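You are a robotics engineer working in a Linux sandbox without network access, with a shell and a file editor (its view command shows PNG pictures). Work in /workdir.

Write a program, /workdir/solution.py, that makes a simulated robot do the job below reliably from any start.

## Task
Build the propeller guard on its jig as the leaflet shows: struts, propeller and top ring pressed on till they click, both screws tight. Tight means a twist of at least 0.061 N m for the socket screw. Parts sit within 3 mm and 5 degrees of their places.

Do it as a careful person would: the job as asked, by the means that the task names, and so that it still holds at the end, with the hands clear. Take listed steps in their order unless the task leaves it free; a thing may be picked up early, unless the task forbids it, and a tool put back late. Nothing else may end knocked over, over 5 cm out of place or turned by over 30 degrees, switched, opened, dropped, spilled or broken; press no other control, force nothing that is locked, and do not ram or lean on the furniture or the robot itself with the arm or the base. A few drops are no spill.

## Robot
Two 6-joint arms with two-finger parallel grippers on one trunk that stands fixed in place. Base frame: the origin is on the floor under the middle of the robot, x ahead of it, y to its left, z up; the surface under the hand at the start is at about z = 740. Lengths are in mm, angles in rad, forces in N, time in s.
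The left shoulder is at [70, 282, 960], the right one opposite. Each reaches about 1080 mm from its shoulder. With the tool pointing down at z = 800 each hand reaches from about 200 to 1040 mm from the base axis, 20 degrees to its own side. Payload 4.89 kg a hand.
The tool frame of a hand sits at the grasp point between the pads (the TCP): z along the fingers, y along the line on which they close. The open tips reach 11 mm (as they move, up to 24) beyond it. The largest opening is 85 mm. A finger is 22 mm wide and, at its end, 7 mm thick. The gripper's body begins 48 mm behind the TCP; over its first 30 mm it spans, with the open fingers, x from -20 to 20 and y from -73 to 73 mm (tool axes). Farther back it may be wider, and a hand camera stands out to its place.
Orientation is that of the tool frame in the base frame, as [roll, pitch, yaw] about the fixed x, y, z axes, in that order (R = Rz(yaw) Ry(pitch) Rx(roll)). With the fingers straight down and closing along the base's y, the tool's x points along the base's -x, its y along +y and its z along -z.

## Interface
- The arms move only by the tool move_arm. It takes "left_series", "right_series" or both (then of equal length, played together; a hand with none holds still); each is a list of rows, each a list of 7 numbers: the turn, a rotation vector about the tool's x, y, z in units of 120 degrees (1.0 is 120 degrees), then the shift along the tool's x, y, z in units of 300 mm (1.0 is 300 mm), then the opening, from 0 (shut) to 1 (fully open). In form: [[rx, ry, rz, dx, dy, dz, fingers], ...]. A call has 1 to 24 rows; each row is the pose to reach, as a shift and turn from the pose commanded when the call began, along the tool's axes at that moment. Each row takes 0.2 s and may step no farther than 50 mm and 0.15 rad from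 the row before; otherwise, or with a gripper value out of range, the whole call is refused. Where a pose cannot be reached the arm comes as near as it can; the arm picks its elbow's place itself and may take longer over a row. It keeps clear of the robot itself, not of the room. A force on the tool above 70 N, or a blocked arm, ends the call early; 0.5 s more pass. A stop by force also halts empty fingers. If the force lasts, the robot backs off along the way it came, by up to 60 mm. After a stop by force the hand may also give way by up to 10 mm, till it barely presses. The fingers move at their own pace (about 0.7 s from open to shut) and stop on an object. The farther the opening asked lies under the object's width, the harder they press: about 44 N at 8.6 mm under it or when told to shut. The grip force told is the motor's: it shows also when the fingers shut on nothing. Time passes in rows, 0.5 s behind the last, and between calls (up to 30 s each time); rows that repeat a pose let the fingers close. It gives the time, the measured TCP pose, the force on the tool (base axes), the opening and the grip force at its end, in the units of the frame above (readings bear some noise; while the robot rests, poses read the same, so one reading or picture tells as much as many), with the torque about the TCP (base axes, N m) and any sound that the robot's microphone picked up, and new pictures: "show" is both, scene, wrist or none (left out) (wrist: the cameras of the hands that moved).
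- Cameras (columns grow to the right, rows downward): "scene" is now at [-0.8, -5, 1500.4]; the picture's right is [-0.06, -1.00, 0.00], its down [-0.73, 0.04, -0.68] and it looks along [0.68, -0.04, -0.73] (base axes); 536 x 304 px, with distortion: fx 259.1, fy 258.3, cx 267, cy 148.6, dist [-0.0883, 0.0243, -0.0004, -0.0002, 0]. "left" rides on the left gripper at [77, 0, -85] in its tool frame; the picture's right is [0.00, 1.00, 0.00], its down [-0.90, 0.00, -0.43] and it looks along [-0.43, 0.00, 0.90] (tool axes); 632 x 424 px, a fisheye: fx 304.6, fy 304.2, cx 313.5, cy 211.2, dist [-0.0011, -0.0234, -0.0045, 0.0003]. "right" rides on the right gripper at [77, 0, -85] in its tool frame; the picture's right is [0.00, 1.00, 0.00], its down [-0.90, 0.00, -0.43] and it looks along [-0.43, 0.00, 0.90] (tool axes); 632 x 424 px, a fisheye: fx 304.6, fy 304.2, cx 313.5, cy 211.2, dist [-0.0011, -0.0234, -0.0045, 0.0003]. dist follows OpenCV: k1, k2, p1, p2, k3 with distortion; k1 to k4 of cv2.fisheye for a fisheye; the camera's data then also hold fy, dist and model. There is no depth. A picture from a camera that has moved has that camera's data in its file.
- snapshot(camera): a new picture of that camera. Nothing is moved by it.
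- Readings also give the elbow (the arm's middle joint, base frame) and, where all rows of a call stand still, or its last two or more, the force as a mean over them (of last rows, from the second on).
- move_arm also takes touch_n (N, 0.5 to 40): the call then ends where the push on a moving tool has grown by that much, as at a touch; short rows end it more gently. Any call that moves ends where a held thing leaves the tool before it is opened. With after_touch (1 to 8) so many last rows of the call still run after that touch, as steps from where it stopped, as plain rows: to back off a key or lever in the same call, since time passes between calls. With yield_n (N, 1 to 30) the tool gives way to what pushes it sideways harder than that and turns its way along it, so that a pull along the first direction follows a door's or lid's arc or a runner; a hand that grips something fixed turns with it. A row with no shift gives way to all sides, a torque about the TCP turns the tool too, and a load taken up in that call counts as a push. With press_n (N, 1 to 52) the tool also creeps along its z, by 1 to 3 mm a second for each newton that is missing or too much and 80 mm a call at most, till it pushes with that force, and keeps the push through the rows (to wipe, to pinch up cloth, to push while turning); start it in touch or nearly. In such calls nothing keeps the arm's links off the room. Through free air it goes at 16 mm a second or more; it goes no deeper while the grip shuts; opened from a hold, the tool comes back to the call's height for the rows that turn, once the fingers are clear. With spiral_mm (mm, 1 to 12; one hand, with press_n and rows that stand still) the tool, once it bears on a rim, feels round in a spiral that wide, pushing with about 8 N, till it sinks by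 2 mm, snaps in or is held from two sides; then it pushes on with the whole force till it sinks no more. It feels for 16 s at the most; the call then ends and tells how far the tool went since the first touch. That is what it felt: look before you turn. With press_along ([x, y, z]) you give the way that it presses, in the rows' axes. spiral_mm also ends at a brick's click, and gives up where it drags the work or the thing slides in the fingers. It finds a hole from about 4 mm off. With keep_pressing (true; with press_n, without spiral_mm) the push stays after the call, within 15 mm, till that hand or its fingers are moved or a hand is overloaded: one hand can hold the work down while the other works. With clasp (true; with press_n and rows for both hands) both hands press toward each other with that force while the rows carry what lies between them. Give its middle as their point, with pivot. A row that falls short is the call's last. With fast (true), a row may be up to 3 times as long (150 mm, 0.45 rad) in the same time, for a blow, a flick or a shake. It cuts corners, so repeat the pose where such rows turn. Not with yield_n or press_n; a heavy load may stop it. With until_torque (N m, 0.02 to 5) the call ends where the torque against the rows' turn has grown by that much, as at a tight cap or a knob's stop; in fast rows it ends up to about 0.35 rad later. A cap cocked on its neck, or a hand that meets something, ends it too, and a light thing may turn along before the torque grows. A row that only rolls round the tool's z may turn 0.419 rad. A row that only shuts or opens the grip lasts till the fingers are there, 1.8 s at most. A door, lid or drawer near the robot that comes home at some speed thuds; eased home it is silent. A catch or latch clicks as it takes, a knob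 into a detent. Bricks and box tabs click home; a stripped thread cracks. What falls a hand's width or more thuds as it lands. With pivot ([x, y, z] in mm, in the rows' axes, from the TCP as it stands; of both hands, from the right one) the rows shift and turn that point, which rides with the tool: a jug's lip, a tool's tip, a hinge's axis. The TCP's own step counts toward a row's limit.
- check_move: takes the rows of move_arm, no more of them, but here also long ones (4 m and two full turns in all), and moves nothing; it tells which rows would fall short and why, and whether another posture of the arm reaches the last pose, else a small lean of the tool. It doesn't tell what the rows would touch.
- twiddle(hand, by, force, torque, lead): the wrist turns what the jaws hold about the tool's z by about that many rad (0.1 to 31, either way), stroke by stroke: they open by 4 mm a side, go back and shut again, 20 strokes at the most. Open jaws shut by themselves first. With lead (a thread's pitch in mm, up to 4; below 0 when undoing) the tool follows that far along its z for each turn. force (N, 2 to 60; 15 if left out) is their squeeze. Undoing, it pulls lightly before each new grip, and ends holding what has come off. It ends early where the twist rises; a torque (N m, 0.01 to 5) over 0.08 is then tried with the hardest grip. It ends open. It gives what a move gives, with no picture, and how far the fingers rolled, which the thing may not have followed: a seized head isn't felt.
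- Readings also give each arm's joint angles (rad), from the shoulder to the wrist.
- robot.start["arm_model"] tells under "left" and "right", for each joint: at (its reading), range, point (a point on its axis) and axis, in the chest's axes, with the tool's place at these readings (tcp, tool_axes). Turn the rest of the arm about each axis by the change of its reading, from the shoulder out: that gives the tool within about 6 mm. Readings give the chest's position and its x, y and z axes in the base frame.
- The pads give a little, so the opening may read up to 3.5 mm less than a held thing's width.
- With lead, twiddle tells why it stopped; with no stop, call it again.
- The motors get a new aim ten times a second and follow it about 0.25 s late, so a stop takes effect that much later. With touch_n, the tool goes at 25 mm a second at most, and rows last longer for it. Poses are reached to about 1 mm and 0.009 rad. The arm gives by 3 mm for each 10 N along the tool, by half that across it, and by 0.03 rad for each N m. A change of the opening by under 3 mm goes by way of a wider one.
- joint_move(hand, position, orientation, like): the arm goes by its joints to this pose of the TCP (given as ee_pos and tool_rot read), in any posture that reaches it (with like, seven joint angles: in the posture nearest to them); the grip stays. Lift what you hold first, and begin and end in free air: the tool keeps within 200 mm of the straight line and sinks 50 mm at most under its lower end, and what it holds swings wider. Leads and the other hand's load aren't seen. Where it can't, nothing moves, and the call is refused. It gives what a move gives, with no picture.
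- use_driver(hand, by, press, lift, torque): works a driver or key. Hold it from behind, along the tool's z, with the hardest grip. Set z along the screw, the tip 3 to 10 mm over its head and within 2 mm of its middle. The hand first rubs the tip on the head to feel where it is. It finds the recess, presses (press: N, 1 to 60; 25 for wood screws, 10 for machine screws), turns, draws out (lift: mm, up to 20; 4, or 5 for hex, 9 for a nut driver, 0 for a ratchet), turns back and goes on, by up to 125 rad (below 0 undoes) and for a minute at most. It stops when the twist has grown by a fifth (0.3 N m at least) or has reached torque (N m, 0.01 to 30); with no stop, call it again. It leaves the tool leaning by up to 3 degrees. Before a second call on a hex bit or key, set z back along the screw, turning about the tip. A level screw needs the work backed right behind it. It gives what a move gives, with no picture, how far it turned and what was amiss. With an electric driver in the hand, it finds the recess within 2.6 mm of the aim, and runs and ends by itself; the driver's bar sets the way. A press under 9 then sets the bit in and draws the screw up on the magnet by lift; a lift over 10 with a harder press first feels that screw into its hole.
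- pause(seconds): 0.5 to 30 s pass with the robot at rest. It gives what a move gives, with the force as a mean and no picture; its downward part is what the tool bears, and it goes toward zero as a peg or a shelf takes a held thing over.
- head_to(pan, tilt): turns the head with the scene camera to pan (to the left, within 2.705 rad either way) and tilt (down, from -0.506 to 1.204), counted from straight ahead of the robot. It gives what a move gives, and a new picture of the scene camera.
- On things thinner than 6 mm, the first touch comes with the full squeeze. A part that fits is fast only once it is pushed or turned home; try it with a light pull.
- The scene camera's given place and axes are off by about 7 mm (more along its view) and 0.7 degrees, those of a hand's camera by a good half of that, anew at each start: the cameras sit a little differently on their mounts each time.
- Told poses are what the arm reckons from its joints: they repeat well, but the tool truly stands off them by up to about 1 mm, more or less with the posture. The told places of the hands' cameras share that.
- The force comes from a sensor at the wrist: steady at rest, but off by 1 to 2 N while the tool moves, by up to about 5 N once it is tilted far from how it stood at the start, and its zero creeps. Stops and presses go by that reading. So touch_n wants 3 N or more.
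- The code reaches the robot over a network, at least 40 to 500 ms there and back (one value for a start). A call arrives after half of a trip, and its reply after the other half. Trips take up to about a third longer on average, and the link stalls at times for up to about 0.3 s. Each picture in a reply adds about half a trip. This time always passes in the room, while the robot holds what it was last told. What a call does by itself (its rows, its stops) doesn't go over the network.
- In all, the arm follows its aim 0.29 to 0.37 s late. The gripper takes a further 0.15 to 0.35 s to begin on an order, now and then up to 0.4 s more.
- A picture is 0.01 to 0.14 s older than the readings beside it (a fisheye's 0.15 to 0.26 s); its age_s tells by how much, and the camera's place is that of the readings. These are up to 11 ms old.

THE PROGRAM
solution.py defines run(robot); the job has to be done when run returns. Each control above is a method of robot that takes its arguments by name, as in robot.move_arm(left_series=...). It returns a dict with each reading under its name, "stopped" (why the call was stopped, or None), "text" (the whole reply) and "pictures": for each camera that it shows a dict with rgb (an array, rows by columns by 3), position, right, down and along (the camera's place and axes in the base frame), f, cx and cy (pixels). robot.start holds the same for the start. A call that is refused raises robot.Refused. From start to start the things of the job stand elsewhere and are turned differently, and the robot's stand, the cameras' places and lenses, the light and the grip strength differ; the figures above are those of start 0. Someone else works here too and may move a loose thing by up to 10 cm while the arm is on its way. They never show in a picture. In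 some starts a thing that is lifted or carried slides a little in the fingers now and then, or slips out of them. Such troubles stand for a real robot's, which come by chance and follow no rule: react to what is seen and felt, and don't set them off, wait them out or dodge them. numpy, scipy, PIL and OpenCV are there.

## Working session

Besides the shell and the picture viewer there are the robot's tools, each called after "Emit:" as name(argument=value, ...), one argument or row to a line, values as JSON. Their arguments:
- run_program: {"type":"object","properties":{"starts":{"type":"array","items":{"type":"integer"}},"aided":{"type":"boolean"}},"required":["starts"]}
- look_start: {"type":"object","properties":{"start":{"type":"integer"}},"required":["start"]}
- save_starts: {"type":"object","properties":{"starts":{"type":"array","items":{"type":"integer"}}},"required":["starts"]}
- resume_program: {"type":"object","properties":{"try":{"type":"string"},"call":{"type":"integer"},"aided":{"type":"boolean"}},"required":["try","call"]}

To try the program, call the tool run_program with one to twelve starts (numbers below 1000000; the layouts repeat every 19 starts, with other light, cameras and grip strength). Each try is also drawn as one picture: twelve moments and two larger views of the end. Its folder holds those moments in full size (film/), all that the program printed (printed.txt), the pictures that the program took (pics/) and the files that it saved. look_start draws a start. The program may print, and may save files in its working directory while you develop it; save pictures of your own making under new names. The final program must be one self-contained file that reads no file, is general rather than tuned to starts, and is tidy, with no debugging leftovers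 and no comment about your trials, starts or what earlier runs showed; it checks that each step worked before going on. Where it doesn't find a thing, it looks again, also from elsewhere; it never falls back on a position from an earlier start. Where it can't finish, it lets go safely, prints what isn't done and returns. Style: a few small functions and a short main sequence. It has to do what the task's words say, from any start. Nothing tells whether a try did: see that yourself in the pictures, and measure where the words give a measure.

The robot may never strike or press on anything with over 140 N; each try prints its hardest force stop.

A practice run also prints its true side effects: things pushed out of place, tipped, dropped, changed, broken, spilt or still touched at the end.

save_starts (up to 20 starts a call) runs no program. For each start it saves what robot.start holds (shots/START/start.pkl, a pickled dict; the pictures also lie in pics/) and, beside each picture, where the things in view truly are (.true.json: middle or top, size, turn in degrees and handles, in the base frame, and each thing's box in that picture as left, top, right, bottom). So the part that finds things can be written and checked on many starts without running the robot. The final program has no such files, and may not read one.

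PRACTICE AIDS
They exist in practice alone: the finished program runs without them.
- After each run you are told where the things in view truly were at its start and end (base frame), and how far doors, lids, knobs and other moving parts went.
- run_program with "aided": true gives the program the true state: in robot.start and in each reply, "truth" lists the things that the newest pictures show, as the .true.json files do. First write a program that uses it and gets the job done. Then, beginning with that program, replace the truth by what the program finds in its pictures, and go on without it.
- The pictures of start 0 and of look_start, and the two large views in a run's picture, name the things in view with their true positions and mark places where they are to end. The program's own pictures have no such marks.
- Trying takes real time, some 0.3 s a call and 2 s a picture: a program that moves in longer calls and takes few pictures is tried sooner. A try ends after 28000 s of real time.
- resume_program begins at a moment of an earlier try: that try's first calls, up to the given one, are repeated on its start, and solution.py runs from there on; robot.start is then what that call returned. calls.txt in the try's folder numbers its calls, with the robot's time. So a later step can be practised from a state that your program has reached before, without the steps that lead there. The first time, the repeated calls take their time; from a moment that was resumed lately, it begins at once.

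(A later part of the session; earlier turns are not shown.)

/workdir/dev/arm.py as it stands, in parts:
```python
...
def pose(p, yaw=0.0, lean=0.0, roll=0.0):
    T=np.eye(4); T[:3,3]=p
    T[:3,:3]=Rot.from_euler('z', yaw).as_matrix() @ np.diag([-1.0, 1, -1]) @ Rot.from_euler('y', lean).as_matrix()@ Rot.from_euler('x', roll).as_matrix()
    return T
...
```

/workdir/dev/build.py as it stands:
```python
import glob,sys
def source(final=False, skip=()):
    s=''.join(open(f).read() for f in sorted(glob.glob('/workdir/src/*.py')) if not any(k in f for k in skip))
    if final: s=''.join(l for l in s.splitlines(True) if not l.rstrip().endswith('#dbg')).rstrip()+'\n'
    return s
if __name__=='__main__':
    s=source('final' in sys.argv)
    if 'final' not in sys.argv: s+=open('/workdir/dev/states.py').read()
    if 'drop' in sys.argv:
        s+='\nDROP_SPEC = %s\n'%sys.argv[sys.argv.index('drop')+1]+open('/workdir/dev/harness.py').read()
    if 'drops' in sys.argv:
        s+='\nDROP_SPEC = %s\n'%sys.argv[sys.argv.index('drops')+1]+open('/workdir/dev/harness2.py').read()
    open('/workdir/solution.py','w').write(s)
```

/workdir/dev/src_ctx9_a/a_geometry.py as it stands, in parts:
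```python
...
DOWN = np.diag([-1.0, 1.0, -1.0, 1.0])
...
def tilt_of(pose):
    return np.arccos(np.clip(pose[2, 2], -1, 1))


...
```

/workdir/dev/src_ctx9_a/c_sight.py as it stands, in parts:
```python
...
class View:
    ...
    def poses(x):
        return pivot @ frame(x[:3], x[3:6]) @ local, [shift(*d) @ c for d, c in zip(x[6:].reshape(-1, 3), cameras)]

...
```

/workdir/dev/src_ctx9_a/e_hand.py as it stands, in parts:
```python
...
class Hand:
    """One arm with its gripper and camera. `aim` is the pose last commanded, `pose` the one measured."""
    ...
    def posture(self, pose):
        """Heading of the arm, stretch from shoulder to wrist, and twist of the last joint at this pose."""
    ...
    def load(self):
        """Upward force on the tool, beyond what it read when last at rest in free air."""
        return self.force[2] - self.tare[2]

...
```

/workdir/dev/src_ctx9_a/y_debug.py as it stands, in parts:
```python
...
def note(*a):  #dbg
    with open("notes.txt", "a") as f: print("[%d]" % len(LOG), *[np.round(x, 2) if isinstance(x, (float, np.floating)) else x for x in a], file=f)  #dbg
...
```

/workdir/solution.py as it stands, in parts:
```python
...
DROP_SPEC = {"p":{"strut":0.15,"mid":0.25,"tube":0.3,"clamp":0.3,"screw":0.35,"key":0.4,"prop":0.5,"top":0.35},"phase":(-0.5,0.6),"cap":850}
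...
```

```bash
cd /workdir/dev; cat >> harness.py <<'E'
if DROP_SPEC.get("verbose"):
    _play = Hand.play
    def _vplay(self, poses, show=None, **options):
        a0 = self.aim
        try: return _play(self, poses, show, **options)
        finally: note("  play", len(poses), options, a0[:3, 3], "->", poses[-1][:3, 3], "tw", self.posture(poses[-1])[2], "got", self.pose[:3, 3], np.degrees(tilt_of(self.pose @ DOWN)), self.reply[self.name + "_joint angles"], self.force, self.reply["time"], [l for l in self.reply["text"].splitlines() if not l.startswith(("left_", "right_", "time", "chest", "head"))])
    Hand.play = _vplay
E
python build.py drop '{"state":"043_start100/state_1.pkl","tasks":[2],"steps":{},"cap":22,"verbose":1}'; cat ../src/g_plan.py
```

```text
# ---------------------------------------------------------------- choosing a grasp

@cache
def hand_points(grasp):
    """Points that fill the gripper, its camera and the wrist, in the tool frame."""
    boxes = hand_boxes(grasp.width, grasp.opening) + [box(60, 98, -22, 22, -122, -78), box(-55, -20, -25, 25, -127, -80),
                                                      box(20, 60, -22, 22, -122, -90), box(-30, 30, -37, 37, -160, -90),
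                                                      box(-40, 40, -40, 40, -290, -160)]
    lattices = [[np.linspace(a, b, int((b - a) / pitch) + 2) for a, b in zip(corners.min(0), corners.max(0))]
                for corners in boxes for pitch in [4 if corners[:, 2].max() > -10 else 9]]
    return np.concatenate([np.stack(np.meshgrid(*axes), 3).reshape(-1, 3) for axes in lattices])


@dataclass
class Plan:
    """The item, counted as turned by `turn` about its axis, is taken with the tool at `pick` and brought to `target`."""
    cost: float
    hand: Hand
    grasp: Grasp
    turn: float
    pick: np.ndarray
    target: np.ndarray = None


class Planner:
    """Weighs the ways to move an item by the room that they leave and by the strain on the arm."""

    def __init__(self, bench, item, coming=()):
        self.bench, self.item, self.skyline = bench, item, np.maximum(bench.skyline(item), bench.relief(coming))
        self.margins = [(cost, TABLE + 1 + cv2.dilate(self.skyline + (self.skyline > 0) * np.float32(margin / 3), disc(margin)))
                        for cost, margin in ((0, 10), (1, 6), (2.5, 4), (5, 2))]

    def cost(self, hand, grasp, tool):
        lean = tilt_of(tool @ DOWN)
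        if lean > 0.95 or not (hand.reaches(tool) and hand.reaches(raised(tool, LOW))):
            return np.inf
        points, (_, stretch, twist) = apply(tool, hand_points(grasp)), hand.posture(raised(tool, LOW))
        cells = tuple(self.bench.cells(points).T)
        room = next((cost for cost, heights in self.margins if (points[:, 2] > heights[cells]).all()), np.inf)
        return room + 3 * lean + max(stretch - 770, 0) / 15 + 0.05 * twist ** 2

    def ways(self, hand, grasp, pose):
        """The possible ways to hold the part at this pose, as (cost, turn about its axis, twist of the wrist)."""
        turns = np.arange(self.item.part.turns) * 2 * np.pi / self.item.part.turns
        tools = [pose @ spin(turn) @ grasp.tool for turn in turns]
        costs = [self.cost(hand, grasp, tool) for tool in tools]
        return [(cost, turn, hand.posture(tool)[2]) for cost, turn, tool in zip(costs, turns, tools) if cost < np.inf]

    def direct(self, target, pose=None):
        """The best plan that brings the item straight to the target, from its own pose or this one, if there is any."""
        plans, pose = [], self.item.pose if pose is None else pose
        for hand, grasp in product(self.bench.hands, self.item.part.grasps):
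            picks = self.ways(hand, grasp, pose) if grasp.exact else []
            places = self.ways(hand, grasp, shift(z=self.item.part.drop - 1) @ target) if picks else []
            if places:
                cost, start, end = min((a + b + 0.15 * abs(first - last), start, end)
                                       for (a, start, first), (b, end, last) in product(picks, places))
                plans.append(Plan(cost + grasp.cost + hand.parked, hand, grasp, start, pose @ spin(start) @ grasp.tool,
                                  target @ spin(end)))
        return min(plans, key=lambda plan: plan.cost, default=None)

    def free_spots(self, side):
        """Spots on the table, well apart, in the order of how roomy and how handy they are."""
        bench, jig = self.bench, self.bench.jig[:2, 3]
        free = (self.skyline == 0) & (bench.table > 0) & (norm(bench.grid - jig, axis=2) > 160)
        room = cv2.distanceTransform(np.pad(np.uint8(free), 1), cv2.DIST_L2, 5)[1:-1, 1:-1].ravel() * CELL
        spots = bench.grid.reshape(-1, 2)
        costs = norm(spots - jig - (-60, 200 * side), axis=1) + 10 * np.maximum(max(self.item.part.radius + 20, 55) - room, 0)
        for _ in range(14):
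            spot = spots[costs.argmin()]
            costs[norm(spots - spot, axis=1) < 70] = np.inf
            yield spot

    def resting_place(self, hold, target):
        """A level pose for the held item on a free spot of the table, turned so that it can go on to the target."""
        hand, part, choices, height = hold.hand, self.item.part, [], 3
        rests = [rest @ spin(2 * np.pi * k / part.turns) for rest in part.rests[:1] + part.fallen for k in range(part.turns)
                 if part.span(shift(z=TABLE) @ rest)[0] < 2]
        level = min(rests, key=lambda rest: tilt_of(rest @ hold.grasp.tool @ DOWN) + 0.2 * tilt_of(rest))
        level = level @ hold.grasp.tool @ hold.inside
        if part is PROPELLER and tilt_of(level) > 0.8 or part is CLAMP and hold.grasp.lean > 90:
            roll = np.array((0.75, 0, 0) if part is PROPELLER else (0, 0.85, 0))  # set on edge, it tips toward upright
            level, height = min((DOWN @ hold.inside @ frame(turn=sign * roll) for sign in (1, -1)), key=tilt_of), 8
        level = shift(*-apply(level, part.middle)[:2], -part.span(level)[0]) @ level
        for rank, spot in enumerate(self.free_spots(hand.side)):
            for place in (shift(*spot) @ spin(yaw) @ level for yaw in np.arange(8) * np.pi / 4):
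                cost = self.cost(hand, hold.grasp, shift(z=height) @ place @ inv(hold.inside))
                if cost < np.inf:
                    direct = target is not None and self.direct(target, place)
                    onward = direct or self.aside(place)
                    choices.append((cost + rank / 2 + (onward.cost if onward else 99) + 15 * (direct is None), place))
            if any(cost < 10 + rank for cost, _ in choices):
                break
        if not choices:
            raise Trouble(f"there is no free place for the {part.name}")
        return min(choices, key=lambda choice: choice[0])[1]

    def aside(self, pose=None):
        """The best plan that merely moves the item to a free place, where it can be taken anew."""
        part, pose = self.item.part, self.item.pose if pose is None else pose
        grasps = part.grasps
        if part is PROPELLER:  # its round hub can be taken from straight above however it lies
            grasps = [grasp for grasp in grasps if tilt_of(pose) < 0.8 or not grasp.exact]
            pose = shift(*apply(pose, part.middle)) @ spin(np.arctan2(pose[1, 0], pose[0, 0])) @ shift(*-part.middle)
        plans = [Plan(cost + grasp.cost + hand.parked, hand, grasp, turn, pose @ spin(turn) @ grasp.tool)
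                 for hand, grasp in product(self.bench.hands, grasps) for cost, turn, _ in self.ways(hand, grasp, pose)]
        return min(plans, key=lambda plan: plan.cost, default=None)

    def rake(self):
        """The best plan that rolls the lying item away from what hems it in, under the shut fingertips."""
        crowding, plans = gaussian_filter(np.minimum(self.skyline, 60), 12) + 0.01, []
        floor, yaw = max(self.item.part.span(self.item.pose)[0], 0), np.arctan2(*self.item.pose[1::-1, 2])
        for piece, side, hand, grasp in product(self.item.pieces(), (1, -1), self.bench.hands, RAKES):
            heading = shift(*piece.mean(0)[:2], piece[:, 2].max()) @ spin(yaw + side * np.pi / 2)
            track = tuple(self.bench.cells(apply(heading, spokes(range(0, 24, 4), (0,), 0))).T)
            start, end = (heading @ shift(x) @ grasp.tool for x in (0, 2 * (10 - grasp.aside)))
            cost = self.cost(hand, grasp, start) + self.cost(hand, grasp, end) + 30 * crowding[track][-1] / crowding[track][0]
            if cost < np.inf and self.skyline[track][2:].max() < floor + 2:
                plans.append(Plan(cost + grasp.cost, hand, grasp, 0, start, end))
        return min(plans, key=lambda plan: plan.cost, default=None)
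```

Emit:
resume_program(
  try="043_start100",
  call=42,
  aided=true,
)

```text
start 100: the program ran to its end; ended at 167 s after 22 calls; force stops 0; side effects: none; picture: runs/044_start100/film.png
truly, at the start (base frame, mm): spoked middle ring middle [733.0, 140.0, 751.0], turned -90.0 degrees; carbon arm tube middle [567.0, -112.0, 750.0], turned -90.0 degrees; motor clamp middle [581.0, -247.0, 761.0], turned -66.0 degrees; guard strut middle [593.0, 308.0, 802.0], turned -90.0 degrees; guard strut middle [593.0, 262.0, 802.0], turned -90.0 degrees; guard strut middle [593.0, 217.0, 802.0], turned -90.0 degrees; guard strut middle [593.0, 172.0, 802.0], turned -90.0 degrees; guard strut middle [593.0, 127.0, 802.0], turned -90.0 degrees; guard strut middle [593.0, 82.0, 802.0], turned -90.0 degrees; socket screw middle [546.0, 23.0, 750.0], turned -18.0 degrees; white propeller middle [675.0, -380.0, 754.0], turned 81.0 degrees; top guard ring middle [743.0, -440.0, 747.0], turned -90.0 degrees; lower guard ring middle [763.0, -100.0, 754.0], turned -90.0 degrees; red hex key middle [885.0, -272.0, 797.0], turned -90.0 degrees
truly, at the end (base frame, mm): spoked middle ring middle [733.0, 140.0, 751.0], turned -90.0 degrees; carbon arm tube middle [567.0, -112.0, 750.0], turned -90.0 degrees; motor clamp middle [581.0, -247.0, 761.0], turned -66.0 degrees; guard strut middle [593.0, 308.0, 802.0], turned -90.0 degrees; guard strut middle [593.0, 262.0, 802.0], turned -90.0 degrees; guard strut middle [593.0, 217.0, 802.0], turned -90.0 degrees; guard strut middle [593.0, 172.0, 802.0], turned -90.0 degrees; guard strut middle [593.0, 127.0, 802.0], turned -90.0 degrees; guard strut middle [593.0, 82.0, 802.0], turned -77.0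 degrees; socket screw middle [877.0, 157.0, 750.0], turned -149.0 degrees; socket screw middle [546.0, 23.0, 750.0], turned -18.0 degrees; white propeller middle [675.0, -380.0, 754.0], turned 81.0 degrees; top guard ring middle [743.0, -440.0, 747.0], turned -90.0 degrees; lower guard ring middle [763.0, -100.0, 754.0], turned -90.0 degrees
Trying again: stopped in row 3 (right hand): the held thing left the tool; the commanded pose is now the measured one
FAILED 2 SystemError('call cap')
```

```bash
cd /workdir/runs; cut -c1-420 044_start100/notes.txt
```

```text
[0] STATE 1 42
[0]   play 12 {} [ 908.05 -320.78 1000.06] -> [592.64  82.51 909.  ] tw -0.9 got [591.9  81.8 907.5] 0.36 [0.574, 0.648, 0.0, 1.314, 1.963, 1.578, -0.897] [0.4 0.2 0.2] 122.5 ["right joints allow a turn about the tool's z of: [3.84, -2.094]"]
[0]   play 1 {} [592.64  82.51 909.  ] -> [592.64  82.51 909.  ] tw -0.9 got [592.1  81.5 907.7] 0.24 [0.572, 0.648, 0.0, 1.314, 1.963, 1.574, -0.897] [ 0.5  0.  -0.3] 123.4 ["right joints allow a turn about the tool's z of: [3.84, -2.094]"]
[0]   play 7 {} [592.64  82.51 909.  ] -> [592.64  82.51 909.  ] tw -0.9 got [592.1  81.5 907.6] 0.24 [0.572, 0.648, 0.0, 1.314, 1.963, 1.574, -0.897] [ 0.5  0.1 -0.3] 125.6 ["right joints allow a turn about the tool's z of: [3.84, -2.094]"]
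[1]   play 19 {} [592.1  81.5 907.6] -> [592.64  82.51 909.  ] tw 0.9 got [592.5  82.9 909.2] 0.02 [0.572, 0.649, 0.0, 1.307, 1.957, 1.571, 0.894] [ 0.4 -0.2 -0.2] 130.2 ["right joints allow a turn about the tool's z of: [2.094, -3.84]"]
[2]    spot strut [593.33  82.51 802.2 ] 0.16 0.44 2
[2] plan strut right 0.03 (0, 0, 70) 0 0.16 0.0
[2]   play 10 {} [592.59  82.63 909.06] -> [593.29  82.45 905.  ] tw -0.43 got [593.4  83.1 905. ] 0.09 [0.572, 0.654, 0.0, 1.309, 1.963, 1.569, -0.433] [ 0.3  0.1 -0.1] 133.8 ["right joints allow a turn about the tool's z of: [3.491, -2.618]"]
[2]   play 3 {'touch_n': 7} [593.29  82.45 905.  ] -> [593.29  82.45 893.24] tw -0.43 got [593.6  83.2 893.7] 0.09 [0.572, 0.665, 0.0, 1.321, 1.988, 1.569, -0.433] [0.2 0.3 0.1] 135.2 ["right joints allow a turn about the tool's z of: [3.491, -2.618]"]
[2]   play 7 {} [593.29  82.45 893.24] -> [593.29  82.45 893.24] tw -0.43 got [593.5  83.1 893.7] 0.09 [0.572, 0.665, 0.0, 1.321, 1.988, 1.569, -0.433] [0.3 0.2 0.2] 137.3 ["right joints allow a turn about the tool's z of: [3.491, -2.618]"]
[3] take strut [593.5  83.1 802.3] 0.71 [0.14 0.46 0.09]
[3]   play 14 {'touch_n': 7} [593.36  82.64 893.38] -> [593.54  83.14 827.29] tw -0.43 got [593.4  83.4 828. ] 0.09 [0.572, 0.74, 0.0, 1.379, 2.119, 1.569, -0.431] [0.2 0.2 0.2] 141.0 ["right joints allow a turn about the tool's z of: [3.491, -2.618]"]
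[3]   play 7 {} [593.54  83.14 827.29] -> [593.54  83.14 827.29] tw -0.43 got [593.3  83.3 827.9] 0.09 [0.572, 0.74, 0.0, 1.379, 2.119, 1.569, -0.431] [0.4 0.4 0.2] 143.2 ["right joints allow a turn about the tool's z of: [3.491, -2.618]"]
[3]   play 5 {} [593.47  83.19 827.47] -> [593.47  83.19 827.47] tw -0.43 got [593.4  83.3 827.9] 0.09 [0.572, 0.74, 0.0, 1.379, 2.119, 1.569, -0.431] [0.2 0.1 0.2] 145.3 ["right joints allow a turn about the tool's z of: [3.491, -2.618]"]
[3] grip strut 8.8 [0.2 0.1 0.2] [-0.06  0.12 -0.43]
[3]   play 3 {} [593.47  83.19 827.47] -> [593.47  83.19 847.47] tw -0.43 got [593.1  83.2 847.5] 0.09 [0.572, 0.716, 0.0, 1.367, 2.08, 1.569, -0.431] [ 0.1  0.  -0.8] 146.7 ["right joints allow a turn about the tool's z of: [3.491, -2.618]"]
[3] stopped: stopped in row 3 (right hand): the held thing left the tool; the commanded pose is now the measured one
[3]   play 3 {} [593.47  83.19 847.47] -> [593.47  83.19 905.  ] tw -0.43 got [593.4  83.3 896.8] 0.09 [0.572, 0.661, 0.0, 1.318, 1.979, 1.569, -0.431] [ 0.7  0.6 -0.2] 148.1 ["right joints allow a turn about the tool's z of: [3.491, -2.618]", 'stopped in row 3 (right hand): the held thing left the tool; the commanded pose is now the measured one']
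[3] TROUBLE stopped in row 3 (right hand): the held thing left the tool; the commanded pose is now the measured one
[3]   play 5 {} [593.4  83.3 896.8] -> [593.4  83.3 896.8] tw -0.43 got [593.3  83.4 896.8] 0.09 [0.572, 0.661, 0.0, 1.319, 1.981, 1.569, -0.431] [ 0.4  0.2 -0.1] 150.2 ["right joints allow a turn about the tool's z of: [3.491, -2.618]"]
[3]   play 1 {} [593.4  83.3 896.8] -> [593.4  83.3 905. ] tw -0.43 got [593.1  83.2 904.8] 0.09 [0.572, 0.654, 0.0, 1.311, 1.965, 1.569, -0.431] [ 0.4  0.2 -0.3] 151.2 ["right joints allow a turn about the tool's z of: [3.491, -2.618]"]
[3]   play 1 {} [593.4  83.3 905. ] -> [593.4  83.3 905. ] tw -0.43 got [593.1  83.2 904.7] 0.09 [0.572, 0.654, 0.0, 1.309, 1.963, 1.569, -0.431] [ 0.5  0.1 -0.4] 152.3 ["right joints allow a turn about the tool's z of: [3.491, -2.618]"]
[3]   play 1 {} [593.4  83.3 905. ] -> [593.4   83.3  927.06] tw -0.43 got [592.9  82.8 927.3] 0.12 [0.572, 0.634, 0.0, 1.285, 1.92, 1.569, -0.431] [ 0.1  0.5 -0.7] 153.9 ["right joints allow a turn about the tool's z of: [3.491, -2.618]"]
[3]   play 4 {} [593.4   83.3  927.06] -> [593.37  83.32 931.06] tw -0.9 got [593.1  83.2 930.9] 0.15 [0.572, 0.632, 0.0, 1.278, 1.909, 1.569, -0.901] [ 0.2  0.2 -0.7] 155.5 ["right joints allow a turn about the tool's z of: [3.84, -2.094]"]
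[3]   play 1 {} [593.37  83.32 931.06] -> [593.37  83.32 931.06] tw -0.9 got [593.1  83.3 931. ] 0.15 [0.572, 0.632, 0.0, 1.278, 1.909, 1.569, -0.901] [ 0.3  0.4 -0.4] 156.4 ["right joints allow a turn about the tool's z of: [3.84, -2.094]"]
[3]   play 7 {} [593.37  83.32 931.06] -> [593.37  83.32 931.06] tw -0.9 got [593.1  83.3 931. ] 0.15 [0.572, 0.632, 0.0, 1.278, 1.909, 1.569, -0.901] [ 0.3  0.3 -0.6] 158.6 ["right joints allow a turn about the tool's z of: [3.84, -2.094]"]
[4]   play 19 {} [593.29  83.31 931.04] -> [593.37  83.32 931.06] tw 0.9 got [593.   83.2 930.9] 0.12 [0.574, 0.632, 0.0, 1.278, 1.911, 1.573, 0.901] [ 0.5 -0.1  0. ] 163.2 ["right joints allow a turn about the tool's z of: [2.094, -3.84]"]
[5]   play 11 {} [593.26  83.28 931.01] -> [593.37  83.32 953.06] tw 2.4 got [593.1  83.4 952.8] 0.25 [0.572, 0.613, 0.0, 1.25, 1.868, 1.571, 2.4] [ 0.3  0.3 -0.5] 166.3 ["right joints allow a turn about the tool's z of: [0.524, -5.411]"]
[5]   play 1 {} [593.37  83.32 953.06] -> [593.37  83.32 953.06] tw 2.4 got [593.2  83.4 952.7] 0.25 [0.572, 0.613, 0.0, 1.25, 1.868, 1.571, 2.398] [ 0.5  0.4 -0.4] 167.2 ["right joints allow a turn about the tool's z of: [0.524, -5.411]"]
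[5]   play 7 {} [593.37  83.32 953.06] -> [593.37  83.32 953.06] tw 2.4 got [593.2  83.4 952.7] 0.25 [0.572, 0.613, 0.0, 1.25, 1.868, 1.571, 2.398] [ 0.5  0.4 -0.4] 167.2 ["right joints allow a turn about the tool's z of: [0.524, -5.411]"]
[5] FAILED 2 options)
           ~~~~~~~~~^^^^^^^^^^^^^^^^^^^^^^^^^^^^^^^^^^^^^^^^^^^^^^^^^^
  File "solution.py", line 1741, in _vplay
    try: return _play(self, poses, show, **options)
                ~~~~~^^^^^^^^^^^^^^^^^^^^^^^^^^^^^^
  File "solution.py", line 713, in play
    self.read(self.robot.move_arm(**{self.name + "_series": rows}, **options))
              ~~~~~~~~~~~~~~~~~~~^^^^^^^^^^^^^^^^^^^^^^^^^^^^^^^^^^^^^^^^^^^^
  File "solution.py", line 1664, in g
    if CALLS[0] > CALLS[1]: raise SystemError("call cap")
                            ^^^^^^^^^^^^^^^^^^^^^^^^^^^^^
SystemError: call cap
```

```bash
cd /workdir/dev; cat > /tmp/x.py <<'E'
import pickle, numpy as np, cv2
f=open('/workdir/runs/043_start100/log.pkl','rb'); L=[]
for i in range(56): L.append(pickle.load(f))
for i in (28,29,30,31,32,33,34,35,36,37,38,39,44,50):
    print(i, L[i]['time'], [(t['name'][:11] if 'name' in t else '', np.round(t.get('middle'))) for t in L[i]['truth'] if 'strut' in str(t.get('name')) or 'lower' in str(t.get('name'))])
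ims=[cv2.resize(cv2.imread(f'/workdir/runs/043_start100/film/{n}'),None,fx=2,fy=2)[130:420,250:900] for n in ('03_219s.png','04_345s.png')]
ims+=[cv2.resize(L[i]['rgb'][...,::-1],(650,436)) for i in (38,39)]
cv2.imwrite('/tmp/m.png',np.vstack([np.hstack(ims[:2]),np.hstack(ims[2:])]))
E
python - < /tmp/x.py 2>&1 | cut -c1-400
```

```text
AttributeError: 'NoneType' object has no attribute 'rint'

The above exception was the direct cause of the following exception:

Traceback (most recent call last):
  File "<stdin>", line 5, in <module>
TypeError: loop of ufunc does not support argument 0 of type NoneType which has no callable rint method
```

View /tmp/m.png

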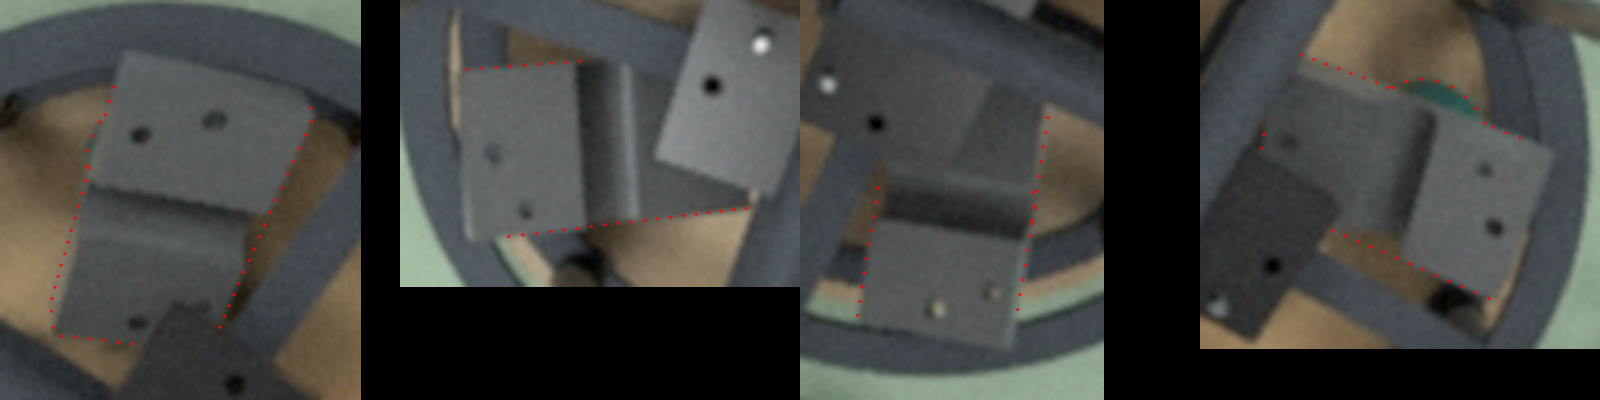

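```bash
cd /workdir/dev; cat > /tmp/x.py <<'E'
import pickle, numpy as np, cv2
f=open('/workdir/runs/043_start100/log.pkl','rb'); L=[]
for i in range(56): L.append(pickle.load(f))
for i in (29,32,35,38,44,50):
    print(i, L[i]['time'], [{k:v for k,v in t.items() if k not in ('box','size','handles')} for t in L[i]['truth'] if ('strut' in str(t) or 'lower' in str(t)) and '593' not in str(t)])
ims=[cv2.resize(cv2.imread(f'/workdir/runs/043_start100/film/{n}'),None,fx=2,fy=2)[130:420,250:900] for n in ('03_219s.png','04_345s.png')]
ims+=[cv2.resize(L[i]['rgb'][...,::-1],(650,436)) for i in (38,39)]
cv2.imwrite('/tmp/m.png',np.vstack([np.hstack(ims[:2]),np.hstack(ims[2:])]))
E
python - < /tmp/x.py 2>&1 | cut -c1-900
```

```text
29 201.4 [{'name': 'guard strut', 'centre': [813.0, -188.0, 807.0], 'yaw': -105.0, 'tilt': 0, 'foot_top_z': [752.0, 862.0]}, {'name': 'lower guard ring', 'centre': [763.0, -100.0, 754.0], 'yaw': -90.0, 'tilt': 0, 'foot_top_z': [748.0, 760.0]}]
32 257.4 [{'name': 'guard strut', 'centre': [678.0, 138.0, 748.0], 'yaw': 149.0, 'tilt': 89, 'foot_top_z': [738.0, 758.0]}, {'name': 'guard strut', 'centre': [814.0, -188.0, 807.0], 'yaw': -105.0, 'tilt': 0, 'foot_top_z': [752.0, 862.0]}, {'name': 'lower guard ring', 'centre': [763.0, -100.0, 754.0], 'yaw': -90.0, 'tilt': 0, 'foot_top_z': [748.0, 761.0]}]
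35 313.3 [{'name': 'guard strut', 'centre': [632.0, 233.0, 746.0], 'yaw': -19.0, 'tilt': 92, 'foot_top_z': [737.0, 755.0]}, {'name': 'guard strut', 'centre': [678.0, 138.0, 748.0], 'yaw': 149.0, 'tilt': 89, 'foot_top_z': [738.0, 758.0]}, {'name': 'guard strut', 'centre': [814.0, -188.0, 807.0], 'yaw': -105.0, 'tilt': 0, 'foot_top_z': [752.0, 862.0]}, {'name': 'lower guard ring', 'centre': [763.0, -100.0, 754.0], 'yaw': -90.0, 'tilt': 0, 'foot_top_z': [748.0, 761.0]}]
38 351.1 [{'name': 'guard strut', 'centre': [893.0, -231.0, 746.0], 'yaw': -75.0, 'tilt': 92, 'foot_top_z': [736.0, 756.0]}, {'name': 'guard strut', 'centre': [632.0, 233.0, 746.0], 'yaw': -19.0, 'tilt': 92, 'foot_top_z': [737.0, 755.0]}, {'name': 'guard strut', 'centre': [678.0, 138.0, 748.0], 'yaw': 149.0, 'tilt': 89, 'foot_top_z': [738.0, 758.0]}, {'name': 'guard strut', 'centre': [813.0, -187.0, 807.0], 'yaw': -105.0, 'tilt': 0, 'foot_top_z': [752.0, 862.0]}, {'name': 'lower guard ring', 'centre': [763.0, -100.0, 754.0], 'yaw': -90.0, 'tilt': 0, 'foot_top_z': [748.0, 761.0]}]
44 400.2 [{'name': 'guard strut', 'centre': [893.0, -231.0, 746.0], 'yaw': -75.0, 'tilt': 92, 'foot_top_z': [736.0, 756.0]}, {'name': 'guard strut', 'centre': [632.0, 233.0, 746.0], 'yaw': -19.0, 'tilt': 92, 'foot_top_z': [737.0, 755.0]}, {'name': 'guard strut', 'centre': [678.0, 138.0, 748.0], 'yaw': 149.0, 'tilt': 89, 'foot_top_z': [738.0, 758.0]}, {'name': 'guard strut', 'centre': [813.0, -187.0, 807.0], 'yaw': -105.0, 'tilt': 0, 'foot_top_z': [752.0, 862.0]}, {'name': 'lower guard ring', 'centre': [763.0, -100.0, 754.0], 'yaw': -90.0, 'tilt': 0, 'foot_top_z': [748.0, 761.0]}]
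50 497.6 [{'name': 'guard strut', 'centre': [699.0, -323.0, 748.0], 'yaw': 24.0, 'tilt': 94, 'foot_top_z': [735.0, 761.0]}, {'name': 'guard strut', 'centre': [893.0, -231.0, 746.0], 'yaw': -75.0, 'tilt': 92, 'foot_top_z': [736.0, 756.0]}, {'name': 'guard strut', 'centre': [632.0, 233.0, 746.0], 'yaw': -19.0, 'tilt': 92, 'foot_top_z': [737.0, 755.0]}, {'name': 'guard strut', 'centre': [678.0, 138.0, 748.0], 'yaw': 149.0, 'tilt': 89, 'foot_top_z': [738.0, 758.0]}, {'name': 'guard strut', 'centre': [813.0, -188.0, 807.0], 'yaw': -105.0, 'tilt': 0, 'foot_top_z': [752.0, 862.0]}, {'name': 'lower guard ring', 'centre': [763.0, -100.0, 754.0], 'yaw': -90.0, 'tilt': 0, 'foot_top_z': [748.0, 760.0]}]
```

View /tmp/m.png

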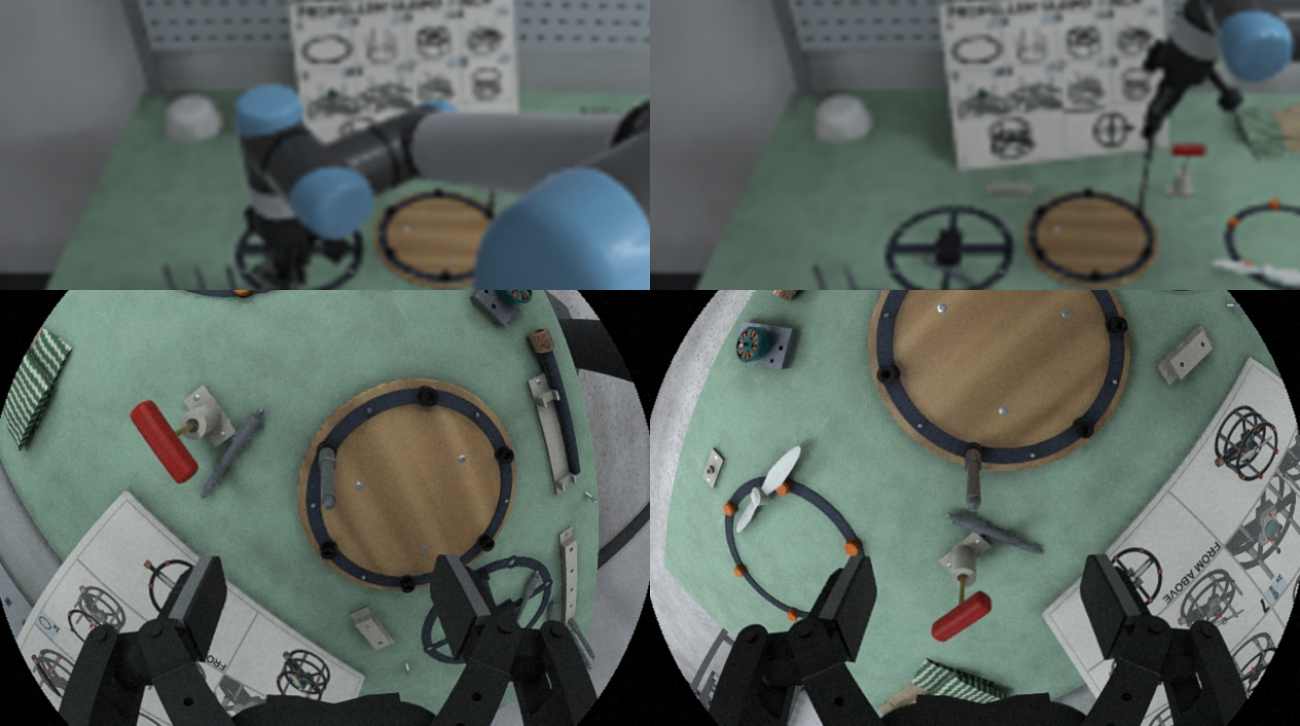

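```bash
cd /workdir/runs; grep -n "^\[" 043_start95/notes.txt | sed -n '/STATE 12/,$p' | cut -c1-190 | grep -v anchor | head -60
```

```text
145:[118] STATE 12 461
146:[120]    spot propeller [ 850.6  -388.67  755.15] 32.57 0.9 2
147:[120] plan propeller right 0.05 (0, 0, 7) 0.0 0.0 aside
148:[121] take propeller [ 851.  -388.2  755.3] 0.89 [0.4  0.46 0.12]
149:[121] grip propeller 23.2 [-0.3 -0.2  0. ] [-0.05 -0.08 -0.3 ]
150:[123]    spot propeller [ 629.81 -216.05  748.79] 0.67 0.86 2
151:[123] plan propeller right 1.31 (0, 0, 7) 0.0 0.67 0.0
152:[124] take propeller [ 629.1 -215.9  749.1] 0.86 [-0.67  0.14  0.35]
153:[124] grip propeller 20.0 [0.3 0.  0.4] [-0.22  0.01 -0.12]
154:[124] DROP 12 propeller 0.4 [-56.36 -89.79 162.7 ]
155:[124] TROUBLE dropped on purpose
156:[128]    spot propeller [ 692.97 -164.09  755.46] 2.46 0.64 4
157:[130]    spot propeller [ 692.84 -163.95  755.37] 0.64 0.62 2
158:[130] plan propeller right 3.35 (0, 0, 7) 0.0 0.64 0.0
159:[131] take propeller [ 692.1 -163.9  755.5] 0.76 [-0.7   0.03  0.14]
160:[131] grip propeller 20.0 [-0.5 -0.3 -0.1] [-0.34  0.2   0.15]
161:[132] held propeller [762.6   0.3 869.9] 0.75 0.75 0.8 [ 0.06  0.22 -1.14] [-0.2   0.22  0.05]
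163:[132] touch propeller True 16.44 [-0.5 -0.3  1.1] 
164:[132] pressed 16.24 [2.7 0.1 8.3]  None
165:[133] held propeller [762.2  -0.4 869. ] 0.77 0.77 0.78 [ 0.1   0.19 -1.11] [-0.26  0.38  0.67]
167:[133] touch propeller True 16.31 [0.  0.2 0.7] 
168:[133] pressed 16.11 [2.3 0.9 7.6]  None
169:[134] held propeller [761.9   0.1 869.1] 0.78 0.78 0.81 [ 0.11  0.21 -1.15] [-0.27  0.36  0.66]
171:[134] touch propeller True 16.35 [ 0.1 -0.2  1.2] 
172:[134] pressed 16.15 [1.8 0.6 8.2]  None
173:[135] held propeller [761.7  -0.1 869.2] 0.75 0.75 0.77 [ 0.09  0.21 -1.16] [-0.3   0.43  0.66]
175:[135] touch propeller True 16.46 [0.6 0.1 1. ] 
176:[135] pressed 16.06 [ 1.3 -1.9  6.5]  None
177:[136] held propeller [762.9   1.1 867.6] 0.71 0.71 0.81 [ 0.17  0.24 -0.96] [-0.46  1.03  0.78]
179:[136] touch propeller True 16.26 [-0.2  0.7  1.2] 
180:[136] pressed 15.86 [ 1.2 -1.5  7.7]  None
181:[137] held propeller [762.3   1.6 868.2] 0.68 0.68 0.79 [ 0.14  0.21 -1.14] [-0.46  1.01  1.43]
183:[137] touch propeller True 16.24 [0.3 0.3 0.8] 
184:[137] pressed 16.04 [ 0.8 -2.9  8.3]  None
185:[137] TROUBLE the propeller does not go in
186:[139]    spot propeller [ 631.72 -213.03  755.88] 1.72 0.65 2
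187:[139] plan propeller right 2.41 (0, 0, 7) 0.0 1.72 0.0
188:[140] take propeller [ 631.3 -213.   756. ] 0.79 [-0.4   0.03  0.1 ]
189:[140] grip propeller 19.2 [-0.8  0.7  0.6] [-0.02  0.2  -0.26]
190:[141] held propeller [763.   -0.2 869.9] 0.77 0.77 0.76 [ 0.11  0.01 -0.16] [0.02 0.24 9.31]
192:[141] touch propeller True 16.36 [0.  0.8 0.8] 
193:[141] pressed 16.06 [3.7 2.4 7.4]  None
194:[142] held propeller [761.8  -0.7 868.1] 0.81 0.81 0.82 [ 0.04  0.05 -0.36] [ 0.    0.15 10.55]
196:[142] touch propeller True 16.46 [-0.2  0.3  1.6] 
197:[142] pressed 16.06 [ 1.6 -3.1  8.2]  None
198:[143] held propeller [761.8   1.3 867.8] 0.76 0.76 0.78 [ 0.07  0.   -0.1 ] [-0.02  0.05 10.7 ]
200:[143] touch propeller True 16.4 [-0.4  0.4  1. ] 
201:[143] pressed 15.8 [1.4 2.4 8.3]  None
202:[144] held propeller [761.7  -0.4 869.3] 0.82 0.82 0.82 [ 0.04  0.02 -0.19] [-0.03  0.01 11.2 ]
204:[144] touch propeller True 16.29 [-0.2  0.1  1.2] 
205:[144] pressed 15.99 [2.4 1.1 7.5]  None
206:[145] held propeller [762.4  -0.  868.6] 0.78 0.78 0.74 [ 0.07  0.02 -0.02] [ 0.   0.1 10.6]
208:[145] touch propeller True 16.22 [-0.3  0.4  0.8] 
209:[145] pressed 15.72 [ 1.7 -3.   9.3]  None
210:[146] held propeller [761.2   2.  868.7] 0.76 0.76 0.77 [ 0.02  0.01 -0.14] [-0.03 -0.03 11.67]
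212:[146] touch propeller True 16.04 [-0.6  0.9  0.9] 
213:[146] pressed 15.74 [ 0.7 -2.2  8.5]  None
214:[146] TROUBLE the propeller does not go in
215:[148]    spot propeller [ 633.75 -213.38  755.13] 0.35 0.62 2
216:[148] plan propeller right 2.46 (0, 0, 7) 0.0 0.35 0.0
```

```bash
cd /workdir/runs; grep -n "^\[" 043_start111/notes.txt | sed -n '/STATE 12/,$p' | cut -c1-170 | grep -v anchor | head -120
```

```text
164:[158] STATE 12 537
165:[160]    spot propeller [ 701.6  -607.52  749.26] 0.1 0.81 2
166:[160] plan propeller right 1.25 (0, 0, 7) 0.0 0.1 0.0
167:[161] take propeller [ 701.  -607.4  749.5] 0.89 [-0.63  0.15  0.2 ]
168:[161] grip propeller 20.1 [ 0.3 -0.5  0.3] [-0.02 -0.18 -0.1 ]
169:[161] DROP 12 propeller 0.47 [ -20.38 -152.54  162.3 ]
170:[161] TROUBLE dropped on purpose
171:[165]    spot propeller [ 700.42 -328.62  754.52] 0.54 0.74 4
172:[167]    spot propeller [ 700.11 -329.04  755.65] 1.44 0.67 2
173:[167] plan propeller right 9.09 (0, 0, 11) 0.0 0.0 aside
174:[168] take propeller [ 699.7 -329.8  755.8] 0.74 [-0.4  -0.76  0.2 ]
175:[168] stopped: stopped in row 5 (right hand): the held thing left the tool; the commanded pose is now the measured one
176:[168] TROUBLE stopped in row 5 (right hand): the held thing left the tool; the commanded pose is now the measured one
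177:[172]    spot propeller [ 702.26 -329.43  755.12] 0.28 0.78 4
178:[174]    spot propeller [ 701.97 -329.46  755.74] 1.65 0.72 2
179:[174] plan propeller right 10.03 (0, 0, 11) 0.0 0.0 aside
180:[175] take propeller [ 701.6 -329.6  755.9] 0.75 [-0.41 -0.17  0.14]
181:[175] grip propeller 0.0 [-0.2  0.1  0.3] [ 0.15  0.14 -0.21]
182:[175] TROUBLE the fingers missed the propeller
183:[179]    spot propeller [ 703.11 -330.47  754.68] 0.18 0.8 4
184:[181]    spot propeller [ 702.9  -330.51  755.52] 1.19 0.69 2
185:[181] plan propeller right 11.0 (0, 0, 11) 0.0 0.0 aside
186:[182] take propeller [ 703.1 -330.2  755.7] 0.67 [0.2  0.3  0.14]
187:[182] grip propeller 0.0 [-0.6  0.   2.2] [ 0.25 -0.19 -0.59]
188:[182] TROUBLE the fingers missed the propeller
189:[186]    spot propeller [ 703.66 -332.14  755.29] 0.61 0.75 4
190:[188]    spot propeller [ 703.29 -331.99  755.69] 1.85 0.71 2
191:[188] plan propeller right 12.0 (0, 0, 11) 0.0 0.0 aside
192:[189] take propeller [ 703.2 -332.1  755.6] 0.67 [-0.07 -0.11 -0.06]
193:[189] grip propeller 0.0 [-0.1  0.   2.4] [-0.21 -0.26 -0.75]
194:[189] TROUBLE the fingers missed the propeller
195:[193]    spot propeller [ 704.04 -331.77  755.73] 0.24 0.73 4
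196:[195]    spot propeller [ 703.4  -332.44  756.74] 1.25 0.71 2
197:[195] plan propeller right 11.09 (0, 0, 11) 0.0 0.0 aside
198:[196] take propeller [ 703.3 -333.2  756.7] 0.77 [-0.12 -0.82 -0.03]
199:[196] grip propeller 0.0 [-0.1 -0.4  0.3] [ 0.11 -0.26 -0.06]
200:[196] TROUBLE the fingers missed the propeller
201:[200]    spot propeller [ 703.98 -331.85  755.19] 0.15 0.71 4
202:[202]    spot propeller [ 703.65 -331.99  755.38] 1.47 0.73 2
203:[202] plan propeller right 12.53 (0, 0, 11) 0.0 0.0 aside
204:[203] take propeller [ 703.9 -331.3  755.4] 0.66 [ 0.24  0.73 -0.01]
205:[203] grip propeller 0.0 [-0.2  0.   2.7] [-0.14 -0.13 -1.01]
206:[203] TROUBLE the fingers missed the propeller
207:[207]    spot propeller [ 704.42 -331.73  755.21] 0.36 0.75 4
208:[209]    spot propeller [ 704.03 -331.93  755.45] 1.84 0.73 2
209:[209] plan propeller right 13.03 (0, 0, 11) 0.0 0.0 aside
210:[210] take propeller [ 703.8 -332.   755.6] 0.74 [-0.25 -0.12  0.13]
211:[210] grip propeller 0.0 [-0.2  0.   1.6] [-0.33 -0.32 -0.66]
212:[210] TROUBLE the fingers missed the propeller
213:[214]    spot propeller [ 704.32 -332.17  755.59] 0.32 0.72 4
214:[216]    spot propeller [ 704.03 -332.18  755.62] 1.14 0.68 2
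215:[216] plan propeller right 14.0 (0, 0, 11) 0.0 0.0 aside
216:[217] take propeller [ 704.  -331.8  755.7] 0.72 [-0.02  0.33  0.12]
217:[217] grip propeller 0.0 [-0.1 -0.3  0.1] [-0.06  0.06 -0.52]
218:[217] TROUBLE the fingers missed the propeller
219:[221]    spot propeller [ 704.78 -332.84  754.83] 0.38 0.73 4
220:[223]    spot propeller [ 704.47 -332.52  756.05] 1.86 0.68 2
221:[223] plan propeller right 14.17 (0, 0, 11) 0.0 0.0 aside
222:[224] take propeller [ 704.3 -333.1  756.2] 0.8 [-0.18 -0.58  0.11]
223:[224] grip propeller 0.0 [ 0.  -0.3  0.3] [ 0.25  0.28 -0.2 ]
224:[224] TROUBLE the fingers missed the propeller
225:[228]    spot propeller [ 704.72 -333.    755.41] 0.98 0.75 4
226:[230]    spot propeller [ 704.42 -332.86  755.74] 2.19 0.71 2
227:[230] plan propeller right 15.0 (0, 0, 11) 0.0 0.0 aside
228:[231] take propeller [ 704.3 -333.2  755.7] 0.62 [-0.16 -0.37 -0.04]
229:[231] grip propeller 0.0 [-0.6 -0.4  1.2] [-0.16  0.45 -0.47]
230:[231] TROUBLE the fingers missed the propeller
231:[235]    spot propeller [ 704.84 -334.24  755.31] 0.98 0.75 4
232:[237]    spot propeller [ 704.42 -334.25  755.97] 0.55 0.73 2
233:[237] plan propeller right 7.52 (0, 0, 7) 0.0 0.55 0.0
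234:[238] take propeller [ 704.2 -334.6  756. ] 0.8 [-0.23 -0.38  0.07]
235:[238] grip propeller 19.0 [ 0.2 -0.2  0.2] [ 0.52  0.13 -0.12]
236:[239] held propeller [ 763.  -149.8  868.7] 0.75 0.75 0.74 [-0.08  0.46 -0.26] [ -0.01  -0.2  -16.64]
238:[239] touch propeller True 16.06 [ 0.  -0.3  1.2] 
239:[239] pressed 15.75 [1.8 2.3 7. ]  None
240:[240] held propeller [ 760.8 -151.1  867. ] 0.63 0.63 0.78 [-0.12  0.58  0.55] [ 0.45 -0.55 10.47]
242:[240] touch propeller True 15.25 [ 0.1 -0.5  1.3] 
243:[240] pressed 14.84 [2.3 2.6 7.5]  None
244:[241] held propeller [ 761.2 -150.5  868.9] 0.7 0.7 0.8 [-0.17  0.56  0.53] [ 0.52 -0.58 14.73]
246:[241] touch propeller True 15.27 [ 0.3 -0.6  1.1] 
247:[241] pressed 14.67 [2.8 0.9 7.5]  None
248:[242] held propeller [ 761.6 -150.2  867.9] 0.69 0.69 0.79 [-0.18  0.52  0.32] [ 0.53 -0.6  16.42]
250:[242] touch propeller True 15.49 [0.3 0.  1.3] 
251:[242] pressed 15.18 [2.9 1.7 7.3]  None
252:[243] held propeller [ 761.  -150.5  868.3] 0.65 0.65 0.8 [-0.13  0.58  0.53] [ 0.46 -0.58 19.63]
254:[243] touch propeller True 15.36 [-0.1 -0.3  1.3] 
255:[243] pressed 14.96 [ 1.5 -4.4  8.5]  None
256:[244] held propeller [ 761.5 -148.4  868. ] 0.63 0.63 0.81 [-0.14  0.55  0.46] [ 0.48 -0.51 21.23]
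258:[244] touch propeller True 15.14 [-0.3 -0.6  1. ] 
259:[244] pressed 14.94 [ 0.4 -3.8  8.7]  None
260:[244] TROUBLE the propeller does not go in
261:[244] FAILED 16 sed(goal, LOW))
```

```bash
cd /workdir/dev; cat > /tmp/x.py <<'E'
import pickle, numpy as np, cv2
def load(run,n):
    f=open(f'/workdir/runs/{run}/log.pkl','rb'); return [pickle.load(f) for i in range(n)]
rows=[]
for run,idx in (('043_start95',(122,128,129,130,131)),('043_start111',(159,165,166,167,238))):
    L=load(run,max(idx)+1); ims=[]
    for i in idx:
        t=[t for t in L[i]['truth'] if 'propeller' in t['name']]
        print(run,i,[{k:v for k,v in x.items() if k not in ('name','handles')} for x in t])
        b=t[0]['box'] if t and 'box' in t[0] else None
        if b is None:
            b=[v for k,v in t[0].items() if 'box' in k][0] if t else (250,200,380,300)
        if isinstance(b,dict): b=b.get(L[i]['side']) or list(b.values())[0]
        cx,cy=int((b[0]+b[2])/2),int((b[1]+b[3])/2)
        im=np.pad(L[i]['rgb'][...,::-1],((80,80),(80,80),(0,0)))[cy+20:cy+140,cx+20:cx+140]
        ims.append(cv2.resize(im,(320,320),interpolation=cv2.INTER_CUBIC))
    rows.append(np.hstack(ims))
cv2.imwrite('/tmp/m.png',np.vstack(rows))
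E
python - < /tmp/x.py 2>&1 | cut -c1-300; sed -n '/^def propeller/,/^TOP_RING/p;/^class Part/,/^def /p' ../src/b_parts.py | head -150; grep -n "PROPELLER" ../src/b_parts.py
```

```text
043_start95 122 [{'centre': [630.0, -216.0, 748.0], 'size': [178.0, 20.0, 17.0], 'yaw': 179.0, 'tilt': 0, 'foot_top_z': [740.0, 757.0]}]
Traceback (most recent call last):
  File "<stdin>", line 12, in <module>
IndexError: list index out of range
class Part:
    """`pieces` are convex. `marks` are points with the colour that shows there. `rests` are the ways in which
    it stands or lies over the table, tipped by `wobble` or so, and `fallen` those after a fall. It looks the
    same after 1 / `turns` of a turn. It may be let go `drop` over its seat. Of a part that mirrors the table, only
    the `face` has an outline while it stands."""
    name: str
    pieces: list
    marks: list
    grasps: list = field(default_factory=list)
    rests: list = field(default_factory=lambda: [np.eye(4)])
    fallen: list = field(default_factory=list)
    face: list = None
    turns: int = 1
    wobble: float = 0.01
    loose_turn: float = 0.01
    drop: float = 2.5
    clicks: bool = False
    dark: bool = True

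    def __post_init__(self):
        self.corners = np.concatenate(self.pieces)
        self.middle = (self.corners.min(0) + self.corners.max(0)) / 2
        self.radius = norm(self.corners - self.middle, axis=1).max()

    def at(self, pose):
        return [apply(pose, piece) for piece in self.pieces]

    def span(self, pose):
        """Heights of the lowest and the highest point over the table."""
        return np.percentile(apply(pose, self.corners)[:, 2] - TABLE, (0, 100))

    def laid(self, pose, height=0.0):
        """The pose, tipped to the nearest way of resting and set down at this height over the table."""
        tilt = min((tilt_of(rest) for rest in self.rests[:1] + self.fallen), key=lambda tilt: abs(tilt - tilt_of(pose)))
        across, middle = np.cross((0, 0, 1), pose[:3, 2]), apply(pose, self.middle)
        pose = frame(middle, across * (tilt - tilt_of(pose)) / max(norm(across), 1e-6)) @ shift(*-middle) @ pose
        return shift(z=height - self.span(pose)[0]) @ pose


def lying(height, middle, lean=90.0):
174:PROPELLER = Part(
209:KIT = {MIDDLE_RING: 1, TUBE: 1, CLAMP: 1, KEY: 1, PROPELLER: 1, TOP_RING: 1, STRUT: 6, SCREW: 2}
```

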